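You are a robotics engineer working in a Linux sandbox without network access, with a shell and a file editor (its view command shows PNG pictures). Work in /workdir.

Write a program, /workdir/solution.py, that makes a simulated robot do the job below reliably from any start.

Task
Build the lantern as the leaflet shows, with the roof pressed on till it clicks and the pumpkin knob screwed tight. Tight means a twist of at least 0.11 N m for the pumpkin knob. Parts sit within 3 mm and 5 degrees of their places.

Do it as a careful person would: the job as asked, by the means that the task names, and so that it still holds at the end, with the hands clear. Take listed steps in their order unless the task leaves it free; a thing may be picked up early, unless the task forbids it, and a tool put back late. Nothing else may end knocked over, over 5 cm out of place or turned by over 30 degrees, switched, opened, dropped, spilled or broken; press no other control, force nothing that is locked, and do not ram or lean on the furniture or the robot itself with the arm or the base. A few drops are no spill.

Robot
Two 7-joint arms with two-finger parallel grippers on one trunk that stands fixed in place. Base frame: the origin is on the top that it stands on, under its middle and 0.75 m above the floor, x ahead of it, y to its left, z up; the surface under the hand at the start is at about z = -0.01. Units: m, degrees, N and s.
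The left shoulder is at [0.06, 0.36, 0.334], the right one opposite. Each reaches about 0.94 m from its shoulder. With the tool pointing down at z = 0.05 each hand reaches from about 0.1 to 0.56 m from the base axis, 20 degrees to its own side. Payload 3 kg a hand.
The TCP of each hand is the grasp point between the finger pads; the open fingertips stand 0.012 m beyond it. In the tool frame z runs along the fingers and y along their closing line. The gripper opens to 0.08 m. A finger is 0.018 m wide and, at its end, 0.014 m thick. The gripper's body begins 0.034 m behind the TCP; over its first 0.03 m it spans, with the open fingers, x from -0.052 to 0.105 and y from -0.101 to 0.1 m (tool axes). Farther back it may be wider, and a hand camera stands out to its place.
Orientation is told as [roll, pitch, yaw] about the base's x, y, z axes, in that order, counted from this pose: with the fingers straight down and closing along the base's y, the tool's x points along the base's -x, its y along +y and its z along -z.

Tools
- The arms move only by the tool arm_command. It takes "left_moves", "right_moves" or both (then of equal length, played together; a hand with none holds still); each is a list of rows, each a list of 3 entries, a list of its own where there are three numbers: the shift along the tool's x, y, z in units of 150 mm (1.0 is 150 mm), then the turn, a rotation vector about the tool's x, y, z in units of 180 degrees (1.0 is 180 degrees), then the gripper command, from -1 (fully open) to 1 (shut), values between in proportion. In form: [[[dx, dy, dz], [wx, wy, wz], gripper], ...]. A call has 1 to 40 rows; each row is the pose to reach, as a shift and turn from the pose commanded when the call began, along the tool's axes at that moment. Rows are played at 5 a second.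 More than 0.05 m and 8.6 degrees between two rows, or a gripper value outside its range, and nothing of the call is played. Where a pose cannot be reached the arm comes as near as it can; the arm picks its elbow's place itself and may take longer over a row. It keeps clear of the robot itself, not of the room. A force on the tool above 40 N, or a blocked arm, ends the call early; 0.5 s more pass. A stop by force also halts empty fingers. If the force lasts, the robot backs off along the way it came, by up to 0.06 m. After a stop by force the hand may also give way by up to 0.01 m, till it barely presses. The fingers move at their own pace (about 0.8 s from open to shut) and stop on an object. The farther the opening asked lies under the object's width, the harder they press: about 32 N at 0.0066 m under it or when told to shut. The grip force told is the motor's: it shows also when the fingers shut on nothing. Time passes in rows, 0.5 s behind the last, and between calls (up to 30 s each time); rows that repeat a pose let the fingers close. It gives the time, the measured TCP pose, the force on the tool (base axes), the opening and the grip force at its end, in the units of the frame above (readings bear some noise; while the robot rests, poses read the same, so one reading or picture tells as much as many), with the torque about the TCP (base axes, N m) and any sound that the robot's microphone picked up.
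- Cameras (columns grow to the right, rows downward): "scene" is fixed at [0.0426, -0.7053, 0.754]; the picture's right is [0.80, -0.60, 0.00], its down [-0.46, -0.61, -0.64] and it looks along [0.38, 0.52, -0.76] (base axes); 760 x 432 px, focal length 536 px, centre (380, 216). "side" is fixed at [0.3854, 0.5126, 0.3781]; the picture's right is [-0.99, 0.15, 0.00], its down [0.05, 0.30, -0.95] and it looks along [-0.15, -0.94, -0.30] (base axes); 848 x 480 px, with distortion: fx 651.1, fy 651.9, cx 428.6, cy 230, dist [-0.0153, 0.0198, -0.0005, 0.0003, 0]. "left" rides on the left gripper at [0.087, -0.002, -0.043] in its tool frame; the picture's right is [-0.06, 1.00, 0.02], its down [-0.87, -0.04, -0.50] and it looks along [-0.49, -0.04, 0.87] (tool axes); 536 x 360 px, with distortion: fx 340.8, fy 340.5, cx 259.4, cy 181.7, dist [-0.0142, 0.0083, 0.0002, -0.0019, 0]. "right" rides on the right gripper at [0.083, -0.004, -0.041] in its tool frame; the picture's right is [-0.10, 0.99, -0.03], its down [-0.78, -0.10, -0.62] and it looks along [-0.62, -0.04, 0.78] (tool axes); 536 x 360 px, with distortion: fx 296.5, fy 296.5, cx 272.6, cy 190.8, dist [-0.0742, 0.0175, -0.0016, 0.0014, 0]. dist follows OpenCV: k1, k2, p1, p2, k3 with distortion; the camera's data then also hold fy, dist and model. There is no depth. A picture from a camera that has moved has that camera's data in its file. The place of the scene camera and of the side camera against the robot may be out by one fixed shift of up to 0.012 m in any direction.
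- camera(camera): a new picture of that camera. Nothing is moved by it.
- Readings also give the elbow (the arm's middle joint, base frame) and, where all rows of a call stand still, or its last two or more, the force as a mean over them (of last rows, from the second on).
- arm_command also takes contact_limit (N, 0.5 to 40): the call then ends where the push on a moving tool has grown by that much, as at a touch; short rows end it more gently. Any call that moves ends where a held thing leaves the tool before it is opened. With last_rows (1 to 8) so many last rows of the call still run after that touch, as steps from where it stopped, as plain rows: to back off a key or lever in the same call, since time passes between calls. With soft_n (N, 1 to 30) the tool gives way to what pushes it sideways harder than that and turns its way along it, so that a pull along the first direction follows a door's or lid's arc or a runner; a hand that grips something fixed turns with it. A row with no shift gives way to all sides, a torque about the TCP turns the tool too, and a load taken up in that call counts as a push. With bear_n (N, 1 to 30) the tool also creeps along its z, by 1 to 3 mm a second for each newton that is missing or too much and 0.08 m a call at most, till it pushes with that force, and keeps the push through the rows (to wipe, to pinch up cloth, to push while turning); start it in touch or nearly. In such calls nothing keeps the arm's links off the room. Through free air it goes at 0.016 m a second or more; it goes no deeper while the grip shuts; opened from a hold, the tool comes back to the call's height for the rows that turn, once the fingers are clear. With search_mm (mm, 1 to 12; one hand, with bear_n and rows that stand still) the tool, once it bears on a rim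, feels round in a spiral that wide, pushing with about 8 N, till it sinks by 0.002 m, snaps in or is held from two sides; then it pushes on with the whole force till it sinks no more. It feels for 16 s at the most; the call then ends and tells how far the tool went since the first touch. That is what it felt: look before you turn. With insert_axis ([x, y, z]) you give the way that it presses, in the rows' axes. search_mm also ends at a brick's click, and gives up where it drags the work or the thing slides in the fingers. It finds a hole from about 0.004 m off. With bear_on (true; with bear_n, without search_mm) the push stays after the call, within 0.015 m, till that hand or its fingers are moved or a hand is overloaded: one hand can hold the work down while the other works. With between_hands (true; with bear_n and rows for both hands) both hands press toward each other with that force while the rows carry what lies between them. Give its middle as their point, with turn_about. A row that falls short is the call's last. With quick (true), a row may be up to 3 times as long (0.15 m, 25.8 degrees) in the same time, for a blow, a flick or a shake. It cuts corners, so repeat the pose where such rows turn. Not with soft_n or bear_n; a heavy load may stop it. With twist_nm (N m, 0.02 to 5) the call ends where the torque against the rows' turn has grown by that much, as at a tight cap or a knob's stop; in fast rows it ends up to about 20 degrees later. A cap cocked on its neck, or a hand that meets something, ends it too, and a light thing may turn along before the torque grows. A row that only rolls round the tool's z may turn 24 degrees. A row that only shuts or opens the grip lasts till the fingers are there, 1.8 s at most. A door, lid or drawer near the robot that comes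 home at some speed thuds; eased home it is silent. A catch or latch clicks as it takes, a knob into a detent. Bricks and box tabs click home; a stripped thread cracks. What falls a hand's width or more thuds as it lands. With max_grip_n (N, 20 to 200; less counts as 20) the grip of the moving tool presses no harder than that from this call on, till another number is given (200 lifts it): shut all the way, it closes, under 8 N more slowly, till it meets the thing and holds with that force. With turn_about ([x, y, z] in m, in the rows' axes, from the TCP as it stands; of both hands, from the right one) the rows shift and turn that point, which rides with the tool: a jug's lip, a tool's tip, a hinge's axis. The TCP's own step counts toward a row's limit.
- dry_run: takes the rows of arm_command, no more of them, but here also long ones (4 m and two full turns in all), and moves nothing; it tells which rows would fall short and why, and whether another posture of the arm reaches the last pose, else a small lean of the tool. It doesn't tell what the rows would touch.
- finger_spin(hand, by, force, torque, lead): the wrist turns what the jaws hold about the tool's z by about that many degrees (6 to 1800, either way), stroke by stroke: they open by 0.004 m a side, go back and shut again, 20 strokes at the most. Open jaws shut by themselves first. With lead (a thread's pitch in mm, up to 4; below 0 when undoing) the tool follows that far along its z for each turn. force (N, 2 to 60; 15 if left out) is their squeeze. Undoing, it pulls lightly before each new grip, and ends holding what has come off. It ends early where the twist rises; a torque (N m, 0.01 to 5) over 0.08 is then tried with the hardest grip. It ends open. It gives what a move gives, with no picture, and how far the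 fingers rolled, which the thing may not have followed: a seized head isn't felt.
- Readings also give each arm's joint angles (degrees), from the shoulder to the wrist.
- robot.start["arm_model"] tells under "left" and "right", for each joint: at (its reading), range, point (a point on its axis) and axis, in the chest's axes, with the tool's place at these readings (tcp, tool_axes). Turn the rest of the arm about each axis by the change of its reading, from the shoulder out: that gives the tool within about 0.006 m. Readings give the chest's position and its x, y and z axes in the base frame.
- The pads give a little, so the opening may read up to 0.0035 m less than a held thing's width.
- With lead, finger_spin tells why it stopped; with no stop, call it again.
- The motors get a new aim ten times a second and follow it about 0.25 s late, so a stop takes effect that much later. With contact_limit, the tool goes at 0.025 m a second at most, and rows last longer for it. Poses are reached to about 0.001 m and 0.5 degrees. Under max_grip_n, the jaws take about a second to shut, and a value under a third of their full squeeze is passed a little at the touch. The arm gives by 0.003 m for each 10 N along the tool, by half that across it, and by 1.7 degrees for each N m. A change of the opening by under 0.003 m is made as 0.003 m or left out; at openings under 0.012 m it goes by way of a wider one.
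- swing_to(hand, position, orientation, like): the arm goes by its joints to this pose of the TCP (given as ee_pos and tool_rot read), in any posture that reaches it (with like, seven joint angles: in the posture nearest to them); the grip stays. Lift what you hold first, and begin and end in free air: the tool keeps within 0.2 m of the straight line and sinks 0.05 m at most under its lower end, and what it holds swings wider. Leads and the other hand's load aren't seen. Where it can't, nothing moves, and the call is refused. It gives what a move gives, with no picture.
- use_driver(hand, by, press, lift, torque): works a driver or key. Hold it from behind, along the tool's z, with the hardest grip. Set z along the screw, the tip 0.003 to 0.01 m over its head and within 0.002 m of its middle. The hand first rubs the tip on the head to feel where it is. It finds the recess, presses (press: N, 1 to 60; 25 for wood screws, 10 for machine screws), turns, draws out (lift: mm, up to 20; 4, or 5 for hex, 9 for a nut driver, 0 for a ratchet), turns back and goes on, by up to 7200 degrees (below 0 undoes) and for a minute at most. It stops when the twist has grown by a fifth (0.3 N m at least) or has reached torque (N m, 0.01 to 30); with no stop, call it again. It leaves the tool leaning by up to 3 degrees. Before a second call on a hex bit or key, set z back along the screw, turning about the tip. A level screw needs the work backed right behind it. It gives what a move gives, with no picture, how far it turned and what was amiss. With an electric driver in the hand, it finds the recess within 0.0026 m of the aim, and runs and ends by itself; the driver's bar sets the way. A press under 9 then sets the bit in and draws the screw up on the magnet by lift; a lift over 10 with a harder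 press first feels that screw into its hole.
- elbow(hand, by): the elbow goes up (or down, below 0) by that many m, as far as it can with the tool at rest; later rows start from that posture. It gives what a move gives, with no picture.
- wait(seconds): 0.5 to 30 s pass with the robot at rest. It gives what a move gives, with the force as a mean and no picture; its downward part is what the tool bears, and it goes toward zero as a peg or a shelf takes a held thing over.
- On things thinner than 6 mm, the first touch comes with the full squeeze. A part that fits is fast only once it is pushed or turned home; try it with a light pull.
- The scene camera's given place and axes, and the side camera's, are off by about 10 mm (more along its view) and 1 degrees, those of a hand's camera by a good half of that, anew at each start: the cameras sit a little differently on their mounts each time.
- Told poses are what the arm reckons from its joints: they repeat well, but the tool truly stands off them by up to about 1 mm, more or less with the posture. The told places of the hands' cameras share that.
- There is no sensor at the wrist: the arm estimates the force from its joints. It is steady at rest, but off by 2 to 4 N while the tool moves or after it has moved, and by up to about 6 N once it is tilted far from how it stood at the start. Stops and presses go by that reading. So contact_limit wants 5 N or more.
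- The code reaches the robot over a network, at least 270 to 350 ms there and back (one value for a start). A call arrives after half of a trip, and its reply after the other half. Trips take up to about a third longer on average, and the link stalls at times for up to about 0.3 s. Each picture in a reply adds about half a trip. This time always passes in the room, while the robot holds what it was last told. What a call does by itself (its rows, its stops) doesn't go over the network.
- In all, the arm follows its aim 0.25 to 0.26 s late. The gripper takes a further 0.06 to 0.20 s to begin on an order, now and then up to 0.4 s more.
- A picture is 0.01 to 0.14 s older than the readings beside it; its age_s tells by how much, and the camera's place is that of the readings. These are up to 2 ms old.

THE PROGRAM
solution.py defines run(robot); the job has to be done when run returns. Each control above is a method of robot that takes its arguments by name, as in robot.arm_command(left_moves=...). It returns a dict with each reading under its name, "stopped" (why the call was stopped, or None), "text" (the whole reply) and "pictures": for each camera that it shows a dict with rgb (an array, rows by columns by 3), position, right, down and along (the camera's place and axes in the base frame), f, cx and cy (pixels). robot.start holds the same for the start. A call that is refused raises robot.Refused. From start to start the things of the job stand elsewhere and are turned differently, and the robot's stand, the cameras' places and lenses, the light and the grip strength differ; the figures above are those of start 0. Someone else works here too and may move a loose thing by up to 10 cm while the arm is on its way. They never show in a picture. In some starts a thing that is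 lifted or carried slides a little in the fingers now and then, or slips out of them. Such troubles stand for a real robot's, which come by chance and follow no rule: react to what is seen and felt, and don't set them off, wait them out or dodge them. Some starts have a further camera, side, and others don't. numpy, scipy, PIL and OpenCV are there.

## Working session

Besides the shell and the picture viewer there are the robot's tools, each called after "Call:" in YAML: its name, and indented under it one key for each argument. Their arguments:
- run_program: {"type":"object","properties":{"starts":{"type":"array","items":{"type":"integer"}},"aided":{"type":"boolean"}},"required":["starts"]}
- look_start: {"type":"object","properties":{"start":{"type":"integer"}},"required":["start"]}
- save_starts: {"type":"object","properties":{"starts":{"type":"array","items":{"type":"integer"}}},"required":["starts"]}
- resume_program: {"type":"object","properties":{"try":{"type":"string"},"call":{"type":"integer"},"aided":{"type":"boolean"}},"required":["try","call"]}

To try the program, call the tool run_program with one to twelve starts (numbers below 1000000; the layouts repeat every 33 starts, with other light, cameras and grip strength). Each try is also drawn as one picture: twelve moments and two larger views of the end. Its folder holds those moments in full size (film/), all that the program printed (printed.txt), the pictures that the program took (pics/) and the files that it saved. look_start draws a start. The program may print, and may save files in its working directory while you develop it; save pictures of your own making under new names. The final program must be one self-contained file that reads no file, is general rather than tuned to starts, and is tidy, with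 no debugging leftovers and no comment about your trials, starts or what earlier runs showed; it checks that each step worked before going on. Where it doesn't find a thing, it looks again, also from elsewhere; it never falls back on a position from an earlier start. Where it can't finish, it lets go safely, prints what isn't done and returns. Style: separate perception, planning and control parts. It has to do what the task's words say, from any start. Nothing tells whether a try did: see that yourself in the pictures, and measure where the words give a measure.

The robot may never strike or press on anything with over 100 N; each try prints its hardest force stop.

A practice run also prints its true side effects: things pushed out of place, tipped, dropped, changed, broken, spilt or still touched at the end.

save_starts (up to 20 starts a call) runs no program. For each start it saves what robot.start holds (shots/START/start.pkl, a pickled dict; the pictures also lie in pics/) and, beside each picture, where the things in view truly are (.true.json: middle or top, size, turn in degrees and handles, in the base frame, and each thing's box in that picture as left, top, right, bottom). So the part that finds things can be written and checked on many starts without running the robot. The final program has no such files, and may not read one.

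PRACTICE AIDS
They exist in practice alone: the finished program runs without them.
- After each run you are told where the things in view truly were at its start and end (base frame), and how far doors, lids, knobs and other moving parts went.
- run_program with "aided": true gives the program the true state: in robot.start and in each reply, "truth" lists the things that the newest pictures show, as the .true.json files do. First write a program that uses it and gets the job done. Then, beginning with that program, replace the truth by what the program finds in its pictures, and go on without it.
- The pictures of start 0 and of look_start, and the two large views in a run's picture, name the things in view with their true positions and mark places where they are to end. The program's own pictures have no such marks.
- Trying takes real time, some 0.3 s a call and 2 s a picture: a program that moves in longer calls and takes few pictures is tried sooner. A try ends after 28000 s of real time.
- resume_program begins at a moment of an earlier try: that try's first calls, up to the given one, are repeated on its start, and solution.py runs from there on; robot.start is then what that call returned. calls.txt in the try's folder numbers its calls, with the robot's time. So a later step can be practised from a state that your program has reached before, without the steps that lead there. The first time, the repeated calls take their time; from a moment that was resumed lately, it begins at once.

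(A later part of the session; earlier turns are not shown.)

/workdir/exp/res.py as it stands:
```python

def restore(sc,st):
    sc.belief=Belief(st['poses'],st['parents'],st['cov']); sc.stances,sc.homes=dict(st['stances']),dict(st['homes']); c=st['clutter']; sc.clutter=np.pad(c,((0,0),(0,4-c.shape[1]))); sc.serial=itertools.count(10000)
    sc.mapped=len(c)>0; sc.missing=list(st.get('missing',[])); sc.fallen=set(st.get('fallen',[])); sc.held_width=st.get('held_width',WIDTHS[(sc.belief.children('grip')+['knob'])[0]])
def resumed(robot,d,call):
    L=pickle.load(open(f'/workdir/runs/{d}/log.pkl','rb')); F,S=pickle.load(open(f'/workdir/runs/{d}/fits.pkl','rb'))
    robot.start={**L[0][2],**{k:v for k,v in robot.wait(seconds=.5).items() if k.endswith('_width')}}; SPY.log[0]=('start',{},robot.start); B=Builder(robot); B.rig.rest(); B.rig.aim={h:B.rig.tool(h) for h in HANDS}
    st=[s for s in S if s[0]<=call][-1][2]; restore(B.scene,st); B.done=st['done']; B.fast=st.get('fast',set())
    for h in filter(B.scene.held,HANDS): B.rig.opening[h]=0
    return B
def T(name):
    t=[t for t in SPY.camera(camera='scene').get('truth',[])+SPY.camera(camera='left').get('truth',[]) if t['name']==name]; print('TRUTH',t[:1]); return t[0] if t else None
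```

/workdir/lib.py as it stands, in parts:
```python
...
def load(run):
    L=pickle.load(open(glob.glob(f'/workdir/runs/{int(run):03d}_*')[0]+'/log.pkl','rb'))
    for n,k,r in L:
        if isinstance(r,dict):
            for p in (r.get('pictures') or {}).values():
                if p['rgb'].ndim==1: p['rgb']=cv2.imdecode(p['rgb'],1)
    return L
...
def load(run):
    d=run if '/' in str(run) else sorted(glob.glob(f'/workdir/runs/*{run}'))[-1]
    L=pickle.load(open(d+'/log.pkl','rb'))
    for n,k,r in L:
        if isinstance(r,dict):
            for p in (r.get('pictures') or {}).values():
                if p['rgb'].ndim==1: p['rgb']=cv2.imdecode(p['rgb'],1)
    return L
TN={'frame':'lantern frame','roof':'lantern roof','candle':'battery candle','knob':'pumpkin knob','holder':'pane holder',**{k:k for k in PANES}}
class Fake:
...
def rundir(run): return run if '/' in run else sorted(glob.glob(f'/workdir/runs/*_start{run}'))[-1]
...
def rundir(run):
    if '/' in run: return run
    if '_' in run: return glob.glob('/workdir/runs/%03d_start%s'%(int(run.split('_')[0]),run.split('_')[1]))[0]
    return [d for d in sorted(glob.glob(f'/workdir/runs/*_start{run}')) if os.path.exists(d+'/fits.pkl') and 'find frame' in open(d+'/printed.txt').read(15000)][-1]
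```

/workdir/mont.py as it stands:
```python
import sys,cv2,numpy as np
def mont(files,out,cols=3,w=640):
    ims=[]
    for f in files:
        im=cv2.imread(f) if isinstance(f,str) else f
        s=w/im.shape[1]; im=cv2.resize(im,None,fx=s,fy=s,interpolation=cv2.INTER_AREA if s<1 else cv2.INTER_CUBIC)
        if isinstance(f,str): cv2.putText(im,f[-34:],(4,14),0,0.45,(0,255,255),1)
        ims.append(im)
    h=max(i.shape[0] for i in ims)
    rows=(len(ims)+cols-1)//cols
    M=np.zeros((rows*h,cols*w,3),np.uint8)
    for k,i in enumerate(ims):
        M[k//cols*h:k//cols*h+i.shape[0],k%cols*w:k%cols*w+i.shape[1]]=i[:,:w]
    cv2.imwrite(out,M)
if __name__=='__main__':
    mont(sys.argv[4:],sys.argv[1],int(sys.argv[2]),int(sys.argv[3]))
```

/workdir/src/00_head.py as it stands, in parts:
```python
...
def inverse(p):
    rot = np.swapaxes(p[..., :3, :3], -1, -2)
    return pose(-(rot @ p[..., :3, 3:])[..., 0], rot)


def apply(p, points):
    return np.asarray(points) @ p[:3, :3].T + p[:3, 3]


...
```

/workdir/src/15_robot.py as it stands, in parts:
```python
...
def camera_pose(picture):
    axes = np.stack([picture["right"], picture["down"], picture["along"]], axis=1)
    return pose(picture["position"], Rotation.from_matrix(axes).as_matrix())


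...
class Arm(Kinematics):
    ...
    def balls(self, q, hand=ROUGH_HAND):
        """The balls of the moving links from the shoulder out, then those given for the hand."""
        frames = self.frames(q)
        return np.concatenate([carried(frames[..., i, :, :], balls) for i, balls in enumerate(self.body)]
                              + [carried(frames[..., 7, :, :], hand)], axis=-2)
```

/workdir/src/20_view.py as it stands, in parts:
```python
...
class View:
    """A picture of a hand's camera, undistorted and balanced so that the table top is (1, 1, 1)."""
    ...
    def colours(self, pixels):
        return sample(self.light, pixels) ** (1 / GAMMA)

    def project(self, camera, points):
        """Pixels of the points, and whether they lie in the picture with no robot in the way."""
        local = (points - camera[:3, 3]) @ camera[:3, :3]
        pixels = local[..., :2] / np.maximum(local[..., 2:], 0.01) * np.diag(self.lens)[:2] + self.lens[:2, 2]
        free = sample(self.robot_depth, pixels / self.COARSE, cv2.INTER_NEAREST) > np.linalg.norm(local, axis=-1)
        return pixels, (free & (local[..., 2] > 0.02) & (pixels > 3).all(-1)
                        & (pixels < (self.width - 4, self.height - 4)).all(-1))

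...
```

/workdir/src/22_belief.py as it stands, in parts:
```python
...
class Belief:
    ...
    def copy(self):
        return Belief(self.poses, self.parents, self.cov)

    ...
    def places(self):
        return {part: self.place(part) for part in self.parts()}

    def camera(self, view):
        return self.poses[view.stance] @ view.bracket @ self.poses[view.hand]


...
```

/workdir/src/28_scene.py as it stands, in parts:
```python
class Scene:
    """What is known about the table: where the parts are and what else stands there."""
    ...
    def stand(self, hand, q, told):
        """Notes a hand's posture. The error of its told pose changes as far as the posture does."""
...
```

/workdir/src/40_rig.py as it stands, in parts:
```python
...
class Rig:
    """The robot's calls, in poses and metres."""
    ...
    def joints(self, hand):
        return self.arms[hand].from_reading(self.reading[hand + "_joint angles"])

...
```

```bash
cd /workdir && cat src/40_rig.py src/42_mover.py src/30_space.py
```

```text
# ======================================================================================
# CONTROL
# ======================================================================================

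class Setback(Exception):
    """A step did not work out; another attempt may."""


class NoWay(Setback):
    """An arm cannot get to where it should go."""


class Rig:
    """The robot's calls, in poses and metres."""

    GIVE = 0.0003  # metres for each newton along the tool

    def __init__(self, robot):
        self.robot, self.reading, self.clicked = robot, robot.start, False
        self.arms = {hand: Arm(hand, robot.start) for hand in HANDS}
        self.aim = {hand: self.tool(hand) for hand in HANDS}
        self.opening = {hand: self.width(hand) for hand in HANDS}

    def tool(self, hand):
        return tool_pose(self.reading, hand)

    def joints(self, hand):
        return self.arms[hand].from_reading(self.reading[hand + "_joint angles"])

    def width(self, hand):
        return self.reading[hand + "_gripper_width"]

    def force(self, hand):
        return np.array(self.reading[hand + "_contact_force"])

    def twist(self, hand):
        return self.reading[hand + "_torque"][2]

    def balls(self):
        return np.vstack([TRUNK] + [rows for hand, arm in self.arms.items()
                                   for rows in (arm.foot, arm.balls(self.joints(hand), arm.gripper(self.width(hand))))])

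    def rest(self, seconds=0.5):
        self.reading = self.robot.wait(seconds=seconds)

    def picture(self, hand):
        return self.robot.camera(camera=hand)["pictures"][hand]

    def _rows(self, hand, poses, step, hold):
        here, axes = self.aim[hand], self.aim[hand][:3, :3]
        rows, last, grip = [], np.zeros(6), float(np.clip(1 - self.opening[hand] / 0.04, -1, 1))
        for target in poses:
            move = np.append((target[:3, 3] - here[:3, 3]) @ axes, rot_log(axes.T @ target[:3, :3]))
            count = max(np.linalg.norm((move - last)[:3]) / step, np.linalg.norm((move - last)[3:]) / (8 * DEG))
            rows += list(np.linspace(last, move, int(count) + 2)[1:])
            last = move
        return {hand + "_moves": [[(row[:3] / 0.15).tolist(), (row[3:] / np.pi).tolist(), grip]
                                  for row in rows + [last] * hold]}

    def _call(self, control, **arguments):
        try:
            return control(**arguments)
        except self.robot.Refused as refusal:
            raise Setback(f"the robot refused: {refusal}") from None

    def can_go(self, hand, *poses):
        reply = self._call(self.robot.dry_run, **self._rows(hand, poses, 0.02, 0))
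        return not any("fall short" in key for key in reply)

    def go(self, hand, *poses, step=0.012, hold=1, **options):
        """Moves the tool in straight lines through the poses. Returns why it stopped early, if it did."""
        self.reading = self._call(self.robot.arm_command, **self._rows(hand, poses, step, hold), **options)
        self.clicked |= any(sound in str(self.reading.get("heard")) for sound in ("snap", "click"))
        stopped = self.reading["stopped"] or next((key for key in self.reading if "out of reach" in key), None)
        self.aim[hand] = self.tool(hand) if stopped else poses[-1]
        return stopped

    def grip(self, hand, opening):
        self.opening[hand] = opening
        self.go(hand, self.aim[hand])

    def swing(self, hand, stops):
        """Moves the joints straight through the postures. Returns the posture that it could not pass, if any."""
        arm, path = self.arms[hand], [self.joints(hand)]
        for stop in stops:
            path += list(np.linspace(path[-1], stop, int(abs(stop - path[-1])[:6].max() / (70 * DEG)) + 2)[1:])
        for last, q in zip(path, path[1:]):
            tool = arm.tool(q)
            angles = Rotation.from_matrix(tool[:3, :3] @ TOOL_DOWN).as_euler("xyz", degrees=True)
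            try:
                self.reading = self.robot.swing_to(hand=hand, position=tool[:3, 3].tolist(),
                                                   orientation=angles.tolist(), like=arm.to_reading(q).tolist())
            except self.robot.Refused:
                return (last + q) / 2
            self.aim[hand] = self.tool(hand)
            if self.reading["stopped"]:
                raise Setback(f"a swing fell short: {self.reading['stopped']}")
            if gap(self.tool(hand), tool)[0] > 0.01 or abs(self.joints(hand) - q)[[1, 3, 5]].max() > 12 * DEG:
                return (last + q) / 2
            self.aim[hand] = tool
        return None


class Mover:
    """Brings the arms from posture to posture, clear of the things and of each other."""

    def __init__(self, rig, scene, planner):
        self.rig, self.scene, self.planner = rig, scene, planner
        self.rng = np.random.default_rng(0)

    def note(self, hand):
        self.scene.stand(hand, self.rig.joints(hand), self.rig.tool(hand))

    def space(self, hand):
        for side in filter(self.scene.held, HANDS):
            self.note(side)
        return self.planner.space(hand, self.rig.width(hand), self.rig.joints(other(hand)))

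    def draw_back(self, hand):
        """Takes the hand up or back in a straight line, if that gives it more room."""
        rig, space, here = self.rig, self.space(hand), self.rig.aim[hand]
        slanted = turn(2, np.arange(8) * np.pi / 4) @ unit(np.array([1.0, 0, 1]))
        ways, lengths = np.vstack([UP, unit(UP - here[:3, 2]), -here[:3, 2], slanted]), np.arange(13) * 0.01
        tools = shifted(here, ways[:, None] * lengths[:, None]).reshape(-1, 4, 4)
        q, reached = space.arm.follow(np.tile(rig.joints(hand), (len(tools), 1)), tools)
        room = space.swing_room(q).reshape(len(ways), -1)
        fine = (reached & (space.arm.margin(q) > DEG) & (q[:, 3] < -30 * DEG)).reshape(room.shape)
        fine = np.cumprod(fine & (room > min(room[0, 0] - 0.004, 0.01)), axis=1) > 0
        merit = np.minimum(room, 0.03) - 0.02 * lengths
        merit[-len(slanted):] -= 0.008
        best = np.where(fine, merit, -1).argmax()
        if best % len(lengths):
            rig.go(hand, tools[best], hold=0)

    def _swing(self, hand, goal):
        rig, avoided = self.rig, []
        while abs(goal - rig.joints(hand)).max() > DEG:
            self.draw_back(hand)
            route = self.space(hand).route(rig.joints(hand), goal, self.rng, avoided) if len(avoided) < 3 else None
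            if route is None:
                return False
            avoided.append(rig.swing(hand, route))
            if avoided[-1] is None:
                break
        return True

    def park(self, hand, other_postures):
        """Rests the arm where it leaves room for these postures of the other."""
        parks = self.planner.resting_postures(hand, self.rig.joints(hand), other_postures)
        return any(self._swing(hand, q) for q in parks[self.space(hand).swing_room(parks) > 0.015][:3])

    def travel(self, hand, postures):
        """Swings to the first of the postures, with the other arm clear of them all."""
        rig, neighbour = self.rig, other(hand)
        for attempt in range(3):
            if attempt == 2:
                self.park(hand, np.vstack([rig.joints(neighbour), self.planner.parks[neighbour]]))
            if attempt:
                clear = self.park(neighbour, np.vstack([postures, rig.joints(hand)]))
            else:
                clear = self.planner.room_between(hand, postures, rig.joints(neighbour)[None])[0] > 0.06
            if clear and self._swing(hand, postures[0]):
                return
        raise NoWay(f"the {hand} arm finds no way")

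    def visit(self, hand, postures):
        """Swings to the first of the postures to which there is a way, while the other arm stays."""
        return any(self._swing(hand, q) for q in postures)


class Watcher:
    """Points the hands' cameras at things and passes the pictures on to the scene."""

    def __init__(self, mover):
        self.mover, self.rig, self.scene, self.planner = mover, mover.rig, mover.scene, mover.planner
        self.phases = itertools.count()

    def views(self, *hands):
        rig, views = self.rig, []
        rig.rest()
        for hand in hands:
            picture, bracket = rig.picture(hand), rig.arms[hand].bracket
            stance = self.scene.stand(hand, rig.joints(hand), camera_pose(picture) @ inverse(bracket))
            views.append(View(picture, hand, stance, bracket, rig.balls(), self.scene.belief.places()))
        return views

    def look(self, hands, *names):
        """Measures the parts afresh. Returns those that are not where they should be."""
        views = self.views(*hands)
        self.scene.age()
        return self.scene.update(views, names)

    def sweep(self):
        """Pictures of the whole table from above."""
        views, phase = [], next(self.phases)
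        for hand, order in (("right", 1), ("left", -1)):
            if not self.scene.held(hand):
                tools = survey_poses(self.rig.arms[hand], phase)[::order, None]
                costs, postures = self.planner.space(hand, 0.08).reach(tools)
                for track in postures[np.isfinite(costs)]:
                    with suppress(NoWay):
                        self.mover.travel(hand, track)
                        views += self.views(hand)
        return views

    def survey(self):
        """Finds all that is missing and maps what else stands on the table."""
        scene, views = self.scene, self.sweep()
        needed = [name for name in scene.belief.children("table") if name != "holder" or scene.belief.children(name)]
        for name in scene.update(views, needed):
            scene.miss(name)
        for name in list(scene.missing):
            scene.search(views, name)
        if scene.missing:
            scene.fallen |= set(scene.missing) & set(SEATS) & set(scene.homes)
            raise Setback("not found: " + ", ".join(scene.missing))
        scene.update(views, [])
        bodies = np.vstack([TRUNK] + [balls for arm in self.rig.arms.values()
                                     for balls in (arm.foot, np.insert(arm.plate - 0.01 * UP, 3, 0, axis=1))])
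        if not any(map(scene.held, HANDS)):
            scene.clutter, scene.mapped = map_clutter(scene.belief, views, bodies, self.mover.rng), True
        scene.age()

    def aim(self, hand, targets, distance, wish, other_postures=()):
        """Brings the hand's camera to where it sees the targets; the other arm stays. Tells whether it could."""
        others = np.array([*other_postures, self.rig.joints(other(hand))])
        return self.mover.visit(hand, self.planner.viewpoints(hand, self.rig.joints(hand), others, targets, distance, wish))

    def circle(self, name, distance):
        """Searches round a thing's last place, from above and from the sides. Tells whether it was found."""
        scene, rig, views, used = self.scene, self.rig, [], [-UP]
        last = apply(scene.belief.place(name), SHAPES[name].middle)
        targets = last + turn(2, np.arange(4) * np.pi / 2) @ (1, 0, 0.4) * 0.14 * distance
        hands = sorted((hand for hand in HANDS if not scene.held(hand)),
                       key=lambda hand: np.linalg.norm(rig.tool(hand)[:3, 3] - last))

        def wish(outward):
            return 6 * (1 - outward[:, 2]) + 6 * ramp((outward @ np.transpose(used)).max(1), 0.8, 1)

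        for hand in (hands[0], hands[0], hands[-1], hands[-1]):
            self.mover.park(other(hand), rig.joints(hand)[None])
            if self.aim(hand, targets, distance, wish):
                views += self.views(hand)
                used.append(unit(scene.belief.camera(views[-1])[:3, 3] - last))
                if len(views) > 1 and scene.search(views, name):
                    return True
        return False

    def relocate(self, name):
        """Finds a thing again that has moved. One that may have fallen over gets a closer look too."""
        scene = self.scene
        if not self.circle(name, 0.36):
            self.survey()
        if name in scene.fallen:
            self.circle(name, 0.16 + SHAPES[name].radius)
            if name not in PANES and lean_of(scene.belief.place(name)) < 3 * DEG:
                scene.fallen.remove(name)


# ======================================================================================
# PLANNING
# ======================================================================================

def crowding(room, least, plenty):
    """A cost that is 0 with plenty of room, 1 with the least, and infinite below that."""
    return np.where(room < least, np.inf, ramp(room, plenty, least) ** 2)


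def best_of_each(index, cost, count):
    """Positions of the cheapest finite entries for each value of the index."""
    order = np.lexsort((cost, index))
    rank = np.arange(len(order)) - np.searchsorted(index[order], index[order])
    return order[(rank < count) & np.isfinite(cost[order])]


def joint_steps(start, end, step=3 * DEG):
    return np.linspace(start, end, int(abs(end - start).max() / step) + 2)


class Space:
    """Where one arm can go with its load, among points on the things and fixed balls of the robot."""

    PLENTY = 0.04

    def __init__(self, arm, opening, load, points, level, fixed, keep_out):
        self.arm, self.level, self.fixed, self.keep_out = arm, level, fixed, keep_out
        self.tool_balls, self.guard = np.vstack([arm.gripper(opening), *load]), arm.guard(opening)
        self.tree = cKDTree(points, balanced_tree=False)
        self.top = points[:, 2].max(initial=level)

    def gaps(self, balls):
        """The gap between each ball and the table with the things on it. The fingertips may graze the table."""
        gaps = np.minimum(balls[..., 2] - balls[..., 3] - self.level + 0.002 * (balls[..., 3] < 0.01), self.PLENTY)
        low = balls[..., 2] - balls[..., 3] < self.top + self.PLENTY
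        for chosen in (low & (balls[..., 3] < 0.025), low & (balls[..., 3] >= 0.025)):
            if chosen.any():
                near = balls[chosen]
                distance = self.tree.query(near[:, :3], eps=0.02,
                                           distance_upper_bound=near[:, 3].max() + self.PLENTY)[0]
                gaps[chosen] = np.minimum(gaps[chosen], distance - near[:, 3])
        return gaps

    def hand_room(self, tools):
        """The gap round the hand. The small balls are the fingertips, which need less of it."""
        balls = carried(tools, self.tool_balls)
        return np.min([(self.gaps(balls) * np.where(balls[..., 3] < 0.01, 3, 1)).min(-1),
                       between(balls, np.vstack([self.fixed, self.arm.foot])),
                       2 * between(carried(tools, self.guard), self.keep_out)], axis=0)

    def arm_room(self, q):
        """The gap between the links and everything else, the arm's own hand included."""
        balls = self.arm.balls(q)
        links = balls[..., :Arm.LINK_BALLS, :]
        shoulder, forearm, wrist = links[..., :7, :], links[..., 15:, :], balls[..., 20:, :]
        return np.min([self.gaps(links[..., 7:, :]).min(-1), between(links, self.fixed),
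                       between(forearm, np.vstack([self.arm.foot, self.keep_out])),
                       between(wrist, shoulder),
                       (np.minimum(balls[..., :2] - FENCE[0], FENCE[1] - balls[..., :2])
                        - balls[..., 3:]).min((-1, -2))], axis=0)

    def awkwardness(self, q, roll=0.0):
        """The cost of a posture by itself; the last joint is to have that much roll to spare."""
        margins = np.minimum(q - self.arm.low, self.arm.high - q)
        margins[..., 6] -= roll
        return (crowding(margins, 1.5 * DEG, 20 * DEG).sum(-1) + crowding(-q[..., 3], 33 * DEG, 60 * DEG)
                + 0.25 * (q[..., 2] ** 2 + q[..., 4] ** 2) + 0.2 * ramp(margins[..., 6], 90 * DEG, 0))

    def reach(self, tracks, roll=0.0):
        """The cost of each track of tool poses, and the postures along it."""
        room = self.hand_room(tracks[:, -1])
        room[room > 0] = self.hand_room(tracks[room > 0]).min(1)
        crowded = 2 * crowding(room, 0.002, 0.025)
        live = np.flatnonzero(np.isfinite(crowded))
        index, q = self.arm.solve(tracks[live, -1])
        eased = best_of_each(index, abs(q[:, 4]), 1)
        q = np.vstack([q, self.arm.untwisted(q[eased], tracks[live[index[eased]], -1])])
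        index, cost = live[np.append(index, index[eased])], self.awkwardness(q, roll)
        costs, best = np.full(len(tracks), np.inf), np.zeros(tracks.shape[:2] + (7,))
        plain, rest = best_of_each(index, cost, 14), best_of_each(index, cost, 200)
        for tried in (plain, np.setdiff1d(rest, plain)[::2]):
            tried = tried[np.isinf(costs[index[tried]])]
            found, costs[found], best[found] = self._trace(tracks, index[tried], q[tried], roll)
        return costs + crowded, best

    def _trace(self, tracks, index, q, roll):
        """Follows the tracks back from postures at their ends: the index, cost and postures of the best for each."""
        postures, cost = np.repeat(q[:, None], tracks.shape[1], axis=1), np.zeros(len(q))
        for k in reversed(range(tracks.shape[1])):
            q, reached = self.arm.follow(postures[:, k], tracks[index, k])
            here = self.awkwardness(q, roll) + crowding(self.arm_room(q), 0.012, self.PLENTY)
            postures[:, :k + 1], cost = q[:, None], np.maximum(cost, np.where(reached, here, np.inf))
            kept = best_of_each(index, cost, 6 if k else 1)
            index, cost, postures = index[kept], cost[kept], postures[kept]
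        return index, cost, postures

    def swing_room(self, q):
        return np.minimum(self.arm_room(q), self.hand_room(self.arm.tool(q)))

    def route(self, start, goal, rng, avoided=()):
        """Postures to swing through, past the avoided ones and ending with the goal; None where no way is found."""
        ends = np.array([start, goal])
        end_rooms = self.swing_room(ends) - 0.002

        def clear(q):
            away = np.linalg.norm(q[:, None] - ends, axis=2)
            wide = [np.linalg.norm(q - bad, axis=1) > 0.5 * np.linalg.norm(bad - ends, axis=1).min() for bad in avoided]
            return np.all([self.swing_room(q) >= np.minimum((end_rooms + 0.03 * away).min(1), 0.025), *wide], axis=0)

        def joined(a, b):
            q = joint_steps(a, b)
            return bool(clear(q[len(q) // 8::len(q) // 4 + 1]).all() and clear(q).all())

        def grow(tree, stop):
            for path in tree[:1] + sorted(tree[1:], key=lambda path: np.linalg.norm(path[-1] - stop))[:3]:
                if joined(path[-1], stop):
                    tree.append(path + [stop])
                    return tree[-1]
            return None

        def shortened(path):
            onward = next((k for k in range(len(path) - 1, 1, -1) if joined(path[0], path[k])), 1)
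            return path[onward:onward + 1] + (shortened(path[onward:]) if len(path) > onward + 1 else [])

        if joined(start, goal):
            return [goal]
        low, high = self.arm.low + 10 * DEG, self.arm.high - 10 * DEG
        high[3] = -45 * DEG
        trees = [[start]], [[goal]]  # the paths that have been found from either end
        for scatter in (10, 15, 20, 25, 30, 40, 50, 60, 10, 15, 20, 30, 40, 50):
            first, second = (rng.choice([path[-1] for path in tree], 60) for tree in trees)
            stops = first + rng.beta(0.6, 0.6, (60, 1)) * (second - first) + rng.normal(0, scatter * DEG, (60, 7))
            stops = stops.clip(low, high)
            for stop in sorted(stops[clear(stops)], key=lambda q: np.linalg.norm(q - ends, axis=1).sum()):
                outbound, inbound = (grow(tree, stop) for tree in trees)
                if outbound and inbound:
                    return shortened(outbound + inbound[-2::-1])
        return None


def looking(eyes, target, downs):
    """Camera poses at the eyes that face the target, with the picture's down as near as can be to downs."""
    along = unit(target - eyes)
    right = unit(np.cross(downs, along))
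    return pose(eyes, np.stack([right, np.cross(along, right), along], axis=-1))


def survey_poses(arm, phase):
    """Tool poses on a zigzag round the arm's foot, from the middle outward, looking down; each phase has its own."""
    bearings = arm.outward * (np.linspace(-75, 93, 13) + 5 * (phase // 2 % 3)) * DEG
    radial = turn(2, bearings)[:, :, 0]
    outer = ((np.arange(len(bearings)) + phase) % 2)[:, None]
    foot = arm.shoulder * (1, 1, 0)
    eyes, targets = foot + (0.26 + 0.07 * outer) * radial + 0.48 * UP, foot + (0.29 + 0.24 * outer) * radial
    over_table = (targets[:, 1] > TABLE[0, 1]) & (targets[:, 1] < TABLE[1, 1])
    return looking(eyes, targets, radial)[over_table] @ inverse(arm.bracket)
```

```bash
cd /workdir && cat t5lib.py && cat crop.py && cat par && cat dg && cat seg && ls runs 2>/dev/null | tail -3; ls
```

```text
import lib; from lib import *
ON_TABLE=play("frame","table",pose()); exec(open("/workdir/exp/res.py").read())
def truth_scene(n):
    S=pickle.load(open(f'shots/{n}/start.pkl','rb')); T=truth(n); D={t['name']:t for t in T}
    sc=Scene(); z=D['lantern frame']['foot_top_z'][0]; b=sc.belief; b.poses['table']=pose((0,0,z))
    for k,v in TN.items():
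        if v in D: b.put(k,'table',upright(*D[v]['centre'][:2],.007*(k in PANES),D[v]['yaw']*DEG),ON_TABLE)
    pp=np.array([b.poses[k][:3,3] for k in PANES]); b.put('holder','table',upright(*pp.mean(0)[:2],0,yaw_of(b.poses['green pane'])),ON_TABLE)
    for k in PANES:
        l=inverse(b.poses['holder'])@b.poses[k]; b.put(k,'holder',min(HOLDER_SLOTS,key=lambda s:abs(s[1,3]-l[1,3])),ON_TABLE)
    sc.homes={k:b.place(k)[:3,3] for k in b.children('table')}
    P=[]
    for t in T:
        if t['name'] in TN.values(): continue
        s=np.array(t['size'])/2; X=upright(*t['centre'][:2],z,t['yaw']*DEG)
        if 'leaflet' in t['name']: P.append(apply(X,[(x,-.0965-.004+h*.577,h) for x in np.arange(-.215,.215,.008) for h in np.arange(0,.28,.007)]))
        else: P.append(apply(X,block(0,(-s[0],s[0]),(-s[1],s[1]),(0,min(.165,2*(t['foot_top_z'][1]-z)))).skin(.008)))
    sc.clutter=np.pad(np.vstack(P),((0,0),(0,1))); sc.mapped=True; sc.missing=[]
    return Planner({h:Arm(h,S) for h in HANDS},sc)
def desc(m):
    return '%s%.1f'%(m.hand[0].upper(),m.cost)+''.join(' %s%.0f'%(k,v) for k,v,e in(('t',np.arcsin(m.grasp[2,0])/DEG,1),('r',np.arcsin(m.grasp[2,1])/DEG,1),('s',m.grasp[0,3]/MM,9),('q',np.ndim(m.postures) and m.postures[-1,4]/DEG,30)) if abs(v)>e)
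def seat(name,first=0):
    if name in PANES: return pose(rot=turn(2,(first-list(PANES).index(name))*np.pi/2))@pose((0,SLOT,FLOOR))
    return pose((0,0,{'candle':FLOOR,'roof':ROOF_SEAT,'knob':ROOF_SEAT+BOSS_TOP}[name]))
def state_scene(s,k=-1):
    d=rundir(str(s)); F,S=pickle.load(open(d+'/fits.pkl','rb')); st=[x for x in S if len(x[2]['clutter'])][k][2]; sc=Scene(); restore(sc,st)
    sc.serial=itertools.count(10000); S0=pickle.load(open(d+'/log.pkl','rb'))[0][2]
    return Planner({h:Arm(h,S0) for h in HANDS},sc)
def any_scene(a): return state_scene(a[1:],0 if a[0]=='f' else -1) if a[0] in 'sf' else truth_scene(int(a))
_any=any_scene
def any_scene(a):
    if a[0]!='r': return _any(a)
    d=rundir(a[1:]); F,S=pickle.load(open(d+'/fits.pkl','rb'))
    pl=state_scene(a[1:]) if S else truth_scene(int(a[1:])); P,faces,T=pickle.load(open(f'/tmp/raw{a[1:]}.pkl','rb')); z=pl.scene.level()
    P=P[P[:,2]>.015]; t=T['limb holder']; X=upright(*t['centre'][:2],z,t['yaw']*DEG)
    arms=[apply(X,[(x,y,.08+(x+.01)*1.7*(x>-.01)) for x in np.arange(-.03,.025,.003)]) for y in (-.005,.005,.039,.049)]
    P=np.vstack([P]+arms); pl.scene.clutter=np.pad(np.vstack([faces]+[P+np.outer(P[:,2]-z,UP)*s for s in(-.6,-.4,-.2,0)]),((0,0),(0,1))); return pl
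"""crop.py RUN NAME n... : crops round a true place"""
from lib import *
d=rundir(sys.argv[1]); L=load(d); name=TN[sys.argv[2]]; ims=[]
for n in map(int,sys.argv[3:]):
    while L[n][0]!='camera' or L[n][1]['camera']=='scene': n+=1
    p=list(L[n][2]['pictures'].values())[0]; T=[t for t in L[n][2]['truth'] if t['name']==name]
    if not T: print(n,'not seen'); continue
    l=apply(inverse(camera_pose(p)),T[0]['centre']); c=(l[0]/l[2]*p['f']+p['cx'],l[1]/l[2]*p['f']+p['cy']); r=int(max(T[0]['size'])*2.6/l[2]*p['f'])
    im=cv2.resize(cv2.getRectSubPix(p['rgb'][...,::-1].copy(),(r,r),c),(330,330),interpolation=cv2.INTER_CUBIC); cv2.putText(im,str(n),(3,22),0,.7,(0,255,255),2); ims.append(im); print(n,T[0]['centre'],T[0]['tilt'])
mont(ims,'v/a.png',4,330)
#!/bin/bash
# par SCRIPT args... : runs the script once per arg, two at a time
s=$1; shift; echo $@ | tr ' ' '\n' | timeout 570 xargs -P2 -I{} sh -c "python3 $s {} 2>&1 | grep -v '\^\^' | tail -${N:-6} | cut -c1-${W:-400} > /tmp/par_{}.txt"; for n in $@; do cat /tmp/par_$n.txt; done
#!/usr/bin/env python3
"""dg [RUN] : digest of all starts of a run"""
import glob,sys,re
run=sys.argv[1] if len(sys.argv)>1 else sorted(glob.glob('/workdir/runs/*'))[-1].split('/')[-1][:3]
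for d in sorted(glob.glob(f'/workdir/runs/{int(run):03d}_*'),key=lambda d:int(re.findall(r'\d+',d)[1])):
    t=open(d+'/printed.txt').read(); out=[]; last=None; n='0'
    for l in t.splitlines():
        if m:=re.match(r'  #(\d+)',l): n=m[1]
        if m:=re.match(r'STEP (\w+).* at (\d+)',l):
            if m[1]!=last: out.append(f'[{m[1]}@{m[2]}]'); last=m[1]
        elif 'REFUSED' in l: out+=[f'ref@{n}']*(not out or not out[-1].startswith('ref@'))
        elif l.startswith('  #') and (m:=re.search(r"'stopped': '[^:]*: (.{0,28})",l)): out.append(f'<{m[1]}@{n}>')
        elif l.startswith('  #') and (m:=re.search(r"'heard': (.{0,28})",l)): out.append(f'~{m[1]}@{n}')
        elif l.startswith('CRASH'): out.append('\n'+'\n'.join(x for x in t[t.index('CRASH'):].strip().splitlines()[-7:] if '^^' not in x)); break
        elif l.strip() and not l.startswith((' ','stroke')): out.append(l.replace('Setback: ','!')[:110]+'@'+n)
    print(d.split('_')[-1],' '.join(out))
#!/usr/bin/env python3
"""seg RUN_START a b [regex to drop]"""
import sys,re,glob
r,s=sys.argv[1].split('_'); a,b=map(int,sys.argv[2:4]); n=0; drop=sys.argv[4] if len(sys.argv)>4 else 'camera'
for l in open('/workdir/runs/%03d_start%s/printed.txt'%(int(r),s)):
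    if m:=re.match(r'  #(\d+)',l): n=int(m[1])
    if a<=n<=b and l.strip() and not re.search(drop,l):
        l=re.sub(r' +',' ',l.strip()).replace('arm_command','go').replace('swing_to','sw'); l=re.sub(r'(left|right) \d+\.\d ',lambda m:m[1][0].upper()+' ',l).replace(', ',' ')
        print(l[:230])
036_start5
036_start6
036_start9
__pycache__
crop.py
dg
e1.py
ed.py
exp
fy.py
k2.py
k3.py
lay.py
lib.py
mk
mont.py
nr.py
old
ov.py
p5
par
pics
pr
rp.py
runs
seg
sh
shots
sl.py
solution.py
src
start0
sw.py
sw2.py
sw3.py
sw4.py
sw5.py
sw6.py
sw7.py
swP.npy
t1.py
t10.py
t11.py
t12.py
t13.py
t14.py
t15.py
t16.py
t17.py
t18.py
t19.py
t2.py
t20.py
t21.py
t22.py
t23.py
t24.py
t3.py
t4.py
t5.py
t5lib.py
t6.py
t7.py
t8.py
t9.py
top.py
tr.py
v
why.py
zm.py
```

```bash
cd /workdir && cat > crop2.py <<'E'
"""crop2.py NAME RUN:n,n ... : crops round a true place, several runs"""
from lib import *
name=TN[sys.argv[1]]; ims=[]
for a in sys.argv[2:]:
    r,ns=a.split(':'); L=load(rundir(r)); lo,hi=map(int,ns.split('-'))
    for n in range(lo,hi+1):
        if L[n][0]!='camera' or L[n][1]['camera']=='scene': continue
        p=list(L[n][2]['pictures'].values())[0]; T=[t for t in L[n][2]['truth'] if t['name']==name]
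        if not T: continue
        l=apply(inverse(camera_pose(p)),T[0]['centre']); c=(l[0]/l[2]*p['f']+p['cx'],l[1]/l[2]*p['f']+p['cy']); R=int(max(T[0]['size'])*2.6/l[2]*p['f'])
        im=cv2.resize(cv2.getRectSubPix(p['rgb'][...,::-1].copy(),(R,R),c),(260,260),interpolation=cv2.INTER_CUBIC); cv2.putText(im,f'{r} {n} t{T[0]["tilt"]:.0f}',(3,22),0,.6,(0,255,255),2); ims.append(im)
mont(ims,'v/a.png',5,260)
E
python3 crop2.py knob 36_6:499-507 36_6:552-566 36_20:538-545 36_20:570-578
```

```text
(no output)
```

View /workdir/v/a.png

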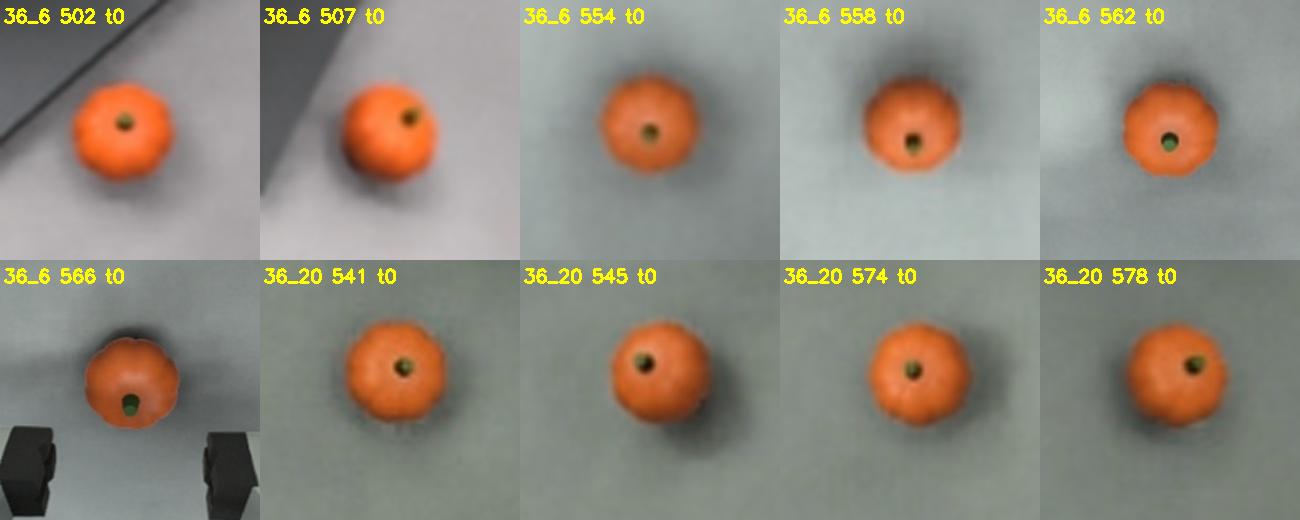

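```bash
cd /workdir && cat > t25.py <<'E'
from t5lib import *
for a in sys.argv[1:]:
    a=a.split(':'); d=rundir(a[0]); L=load(d); F,S=pickle.load(open(d+'/fits.pkl','rb')); name='knob'
    lo,hi=map(int,a[1].split('-')); cams=[k for k,(n,kw,r) in enumerate(L) if n=='camera' and kw['camera']!='scene' and lo<=k<=hi]
    sc=Scene(); restore(sc,[s for s in S if s[0]<cams[0]][-1][2]); rig=Rig(Fake(L[0][2]))
    for k in cams:
        rig.reading=[r for c,_,r in L[:k] if isinstance(r,dict) and 'left_ee_pos' in r][-1]; h=L[k][1]['camera']; p=L[k][2]['pictures'][h]; B=rig.arms[h].bracket
        v=View(p,h,sc.stand(h,rig.joints(h),camera_pose(p)@inverse(B)),B,rig.balls(),sc.belief.places())
        T=[t for t in L[k][2]['truth'] if t['name']==TN[name]]
        if not T: continue
        c=np.array(T[0]['centre']); cam=sc.belief.camera(v); px,_=v.project(cam,c[None]); R=0.011/np.linalg.norm(cam[:3,3]-c)*v.lens[0,0]
        g=np.array([(x,y) for x in np.arange(-R,R,.5) for y in np.arange(-R,R,.5) if x*x+y*y<R*R])+px
        rgb=v.colours(g); gr=rgb[:,1]/rgb[:,0]; o=np.argsort(-gr); n=max(3,len(o)//40)
        print(a[0],k,'R %.1f'%R,'body',np.median(rgb,0).round(2),'g/r pct',np.percentile(gr,[50,80,90,95,98,100]).round(2),'stem',rgb[o[:n]].mean(0).round(2))
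E
python3 t25.py 36_6:499-507 36_6:552-566 36_20:538-545 36_20:570-610 36_16:440-511
```

```text
36_6 502 R 9.3 body [1.48 0.72 0.37] g/r pct [0.5  0.53 0.55 0.6  0.69 0.81] stem [0.8 0.6 0.3]
36_6 507 R 8.1 body [1.33 0.65 0.28] g/r pct [0.5  0.54 0.56 0.57 0.61 0.64] stem [0.89 0.56 0.24]
36_6 554 R 7.4 body [1.25 0.62 0.34] g/r pct [0.5  0.54 0.57 0.6  0.64 0.72] stem [0.77 0.52 0.27]
36_6 558 R 7.5 body [1.37 0.71 0.41] g/r pct [0.51 0.54 0.56 0.6  0.66 0.73] stem [0.84 0.57 0.3 ]
36_6 562 R 17.3 body [1.44 0.73 0.42] g/r pct [0.5  0.55 0.59 0.71 1.15 1.34] stem [0.51 0.62 0.36]
36_6 566 R 23.0 body [1.29 0.62 0.32] g/r pct [0.48 0.54 0.58 1.02 1.29 1.42] stem [0.34 0.45 0.24]
36_20 541 R 8.5 body [1.62 0.81 0.43] g/r pct [0.5  0.53 0.57 0.61 0.71 0.9 ] stem [0.87 0.67 0.38]
36_20 545 R 8.6 body [1.65 0.8  0.45] g/r pct [0.49 0.53 0.58 0.64 0.72 0.86] stem [0.89 0.68 0.45]
36_20 574 R 8.5 body [1.57 0.78 0.45] g/r pct [0.5  0.53 0.56 0.6  0.69 0.82] stem [0.87 0.64 0.37]
36_20 578 R 8.6 body [1.67 0.8  0.4 ] g/r pct [0.49 0.52 0.55 0.59 0.7  0.87] stem [0.79 0.61 0.29]
36_20 582 R 17.9 body [1.64 0.81 0.45] g/r pct [0.49 0.51 0.57 0.75 1.21 1.36] stem [0.67 0.85 0.51]
36_20 586 R 22.9 body [1.48 0.7  0.37] g/r pct [0.48 0.52 0.59 1.07 1.33 1.47] stem [0.51 0.7  0.38]
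36_20 604 R 8.5 body [1.55 0.77 0.43] g/r pct [0.5  0.53 0.56 0.6  0.7  0.86] stem [0.83 0.63 0.35]
36_20 608 R 8.6 body [1.66 0.81 0.41] g/r pct [0.49 0.53 0.56 0.62 0.74 0.92] stem [0.8  0.64 0.29]
36_16 445 R 22.7 body [1.26 0.58 0.12] g/r pct [0.47 0.56 0.6  0.63 0.7  1.36] stem [0.52 0.45 0.21]
36_16 452 R 9.9 body [1.51 0.81 0.29] g/r pct [0.53 0.57 0.6  0.66 0.78 0.98] stem [0.78 0.67 0.33]
36_16 455 R 10.0 body [1.56 0.79 0.22] g/r pct [0.52 0.55 0.57 0.63 0.76 1.02] stem [0.75 0.63 0.25]
36_16 460 R 22.8 body [1.22 0.58 0.12] g/r pct [0.48 0.57 0.6  0.64 0.66 1.45] stem [0.7  0.54 0.29]
36_16 467 R 9.9 body [1.56 0.84 0.31] g/r pct [0.53 0.58 0.61 0.67 0.82 1.06] stem [0.8  0.72 0.37]
36_16 470 R 10.0 body [1.52 0.76 0.2 ] g/r pct [0.51 0.55 0.56 0.61 0.73 0.98] stem [0.7  0.57 0.19]
36_16 475 R 23.3 body [1.23 0.57 0.12] g/r pct [0.48 0.56 0.6  0.63 0.65 1.37] stem [0.75 0.56 0.31]
36_16 483 R 9.9 body [1.55 0.84 0.3 ] g/r pct [0.53 0.58 0.6  0.65 0.79 1.  ] stem [0.78 0.67 0.3 ]
36_16 486 R 10.0 body [1.51 0.76 0.2 ] g/r pct [0.52 0.54 0.56 0.61 0.75 0.98] stem [0.68 0.55 0.19]
36_16 490 R 22.8 body [1.08 0.51 0.11] g/r pct [0.48 0.56 0.61 0.64 0.68 1.34] stem [0.65 0.51 0.28]
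36_16 494 R 31.1 body [0.9  0.44 0.13] g/r pct [0.49 0.56 0.64 0.7  0.77 1.31] stem [1.12 0.9  0.7 ]
36_16 508 R 9.8 body [1.54 0.82 0.3 ] g/r pct [0.53 0.57 0.59 0.65 0.78 0.95] stem [0.78 0.66 0.34]
36_16 511 R 10.0 body [1.51 0.76 0.19] g/r pct [0.51 0.54 0.56 0.63 0.78 0.99] stem [0.66 0.56 0.18]
```

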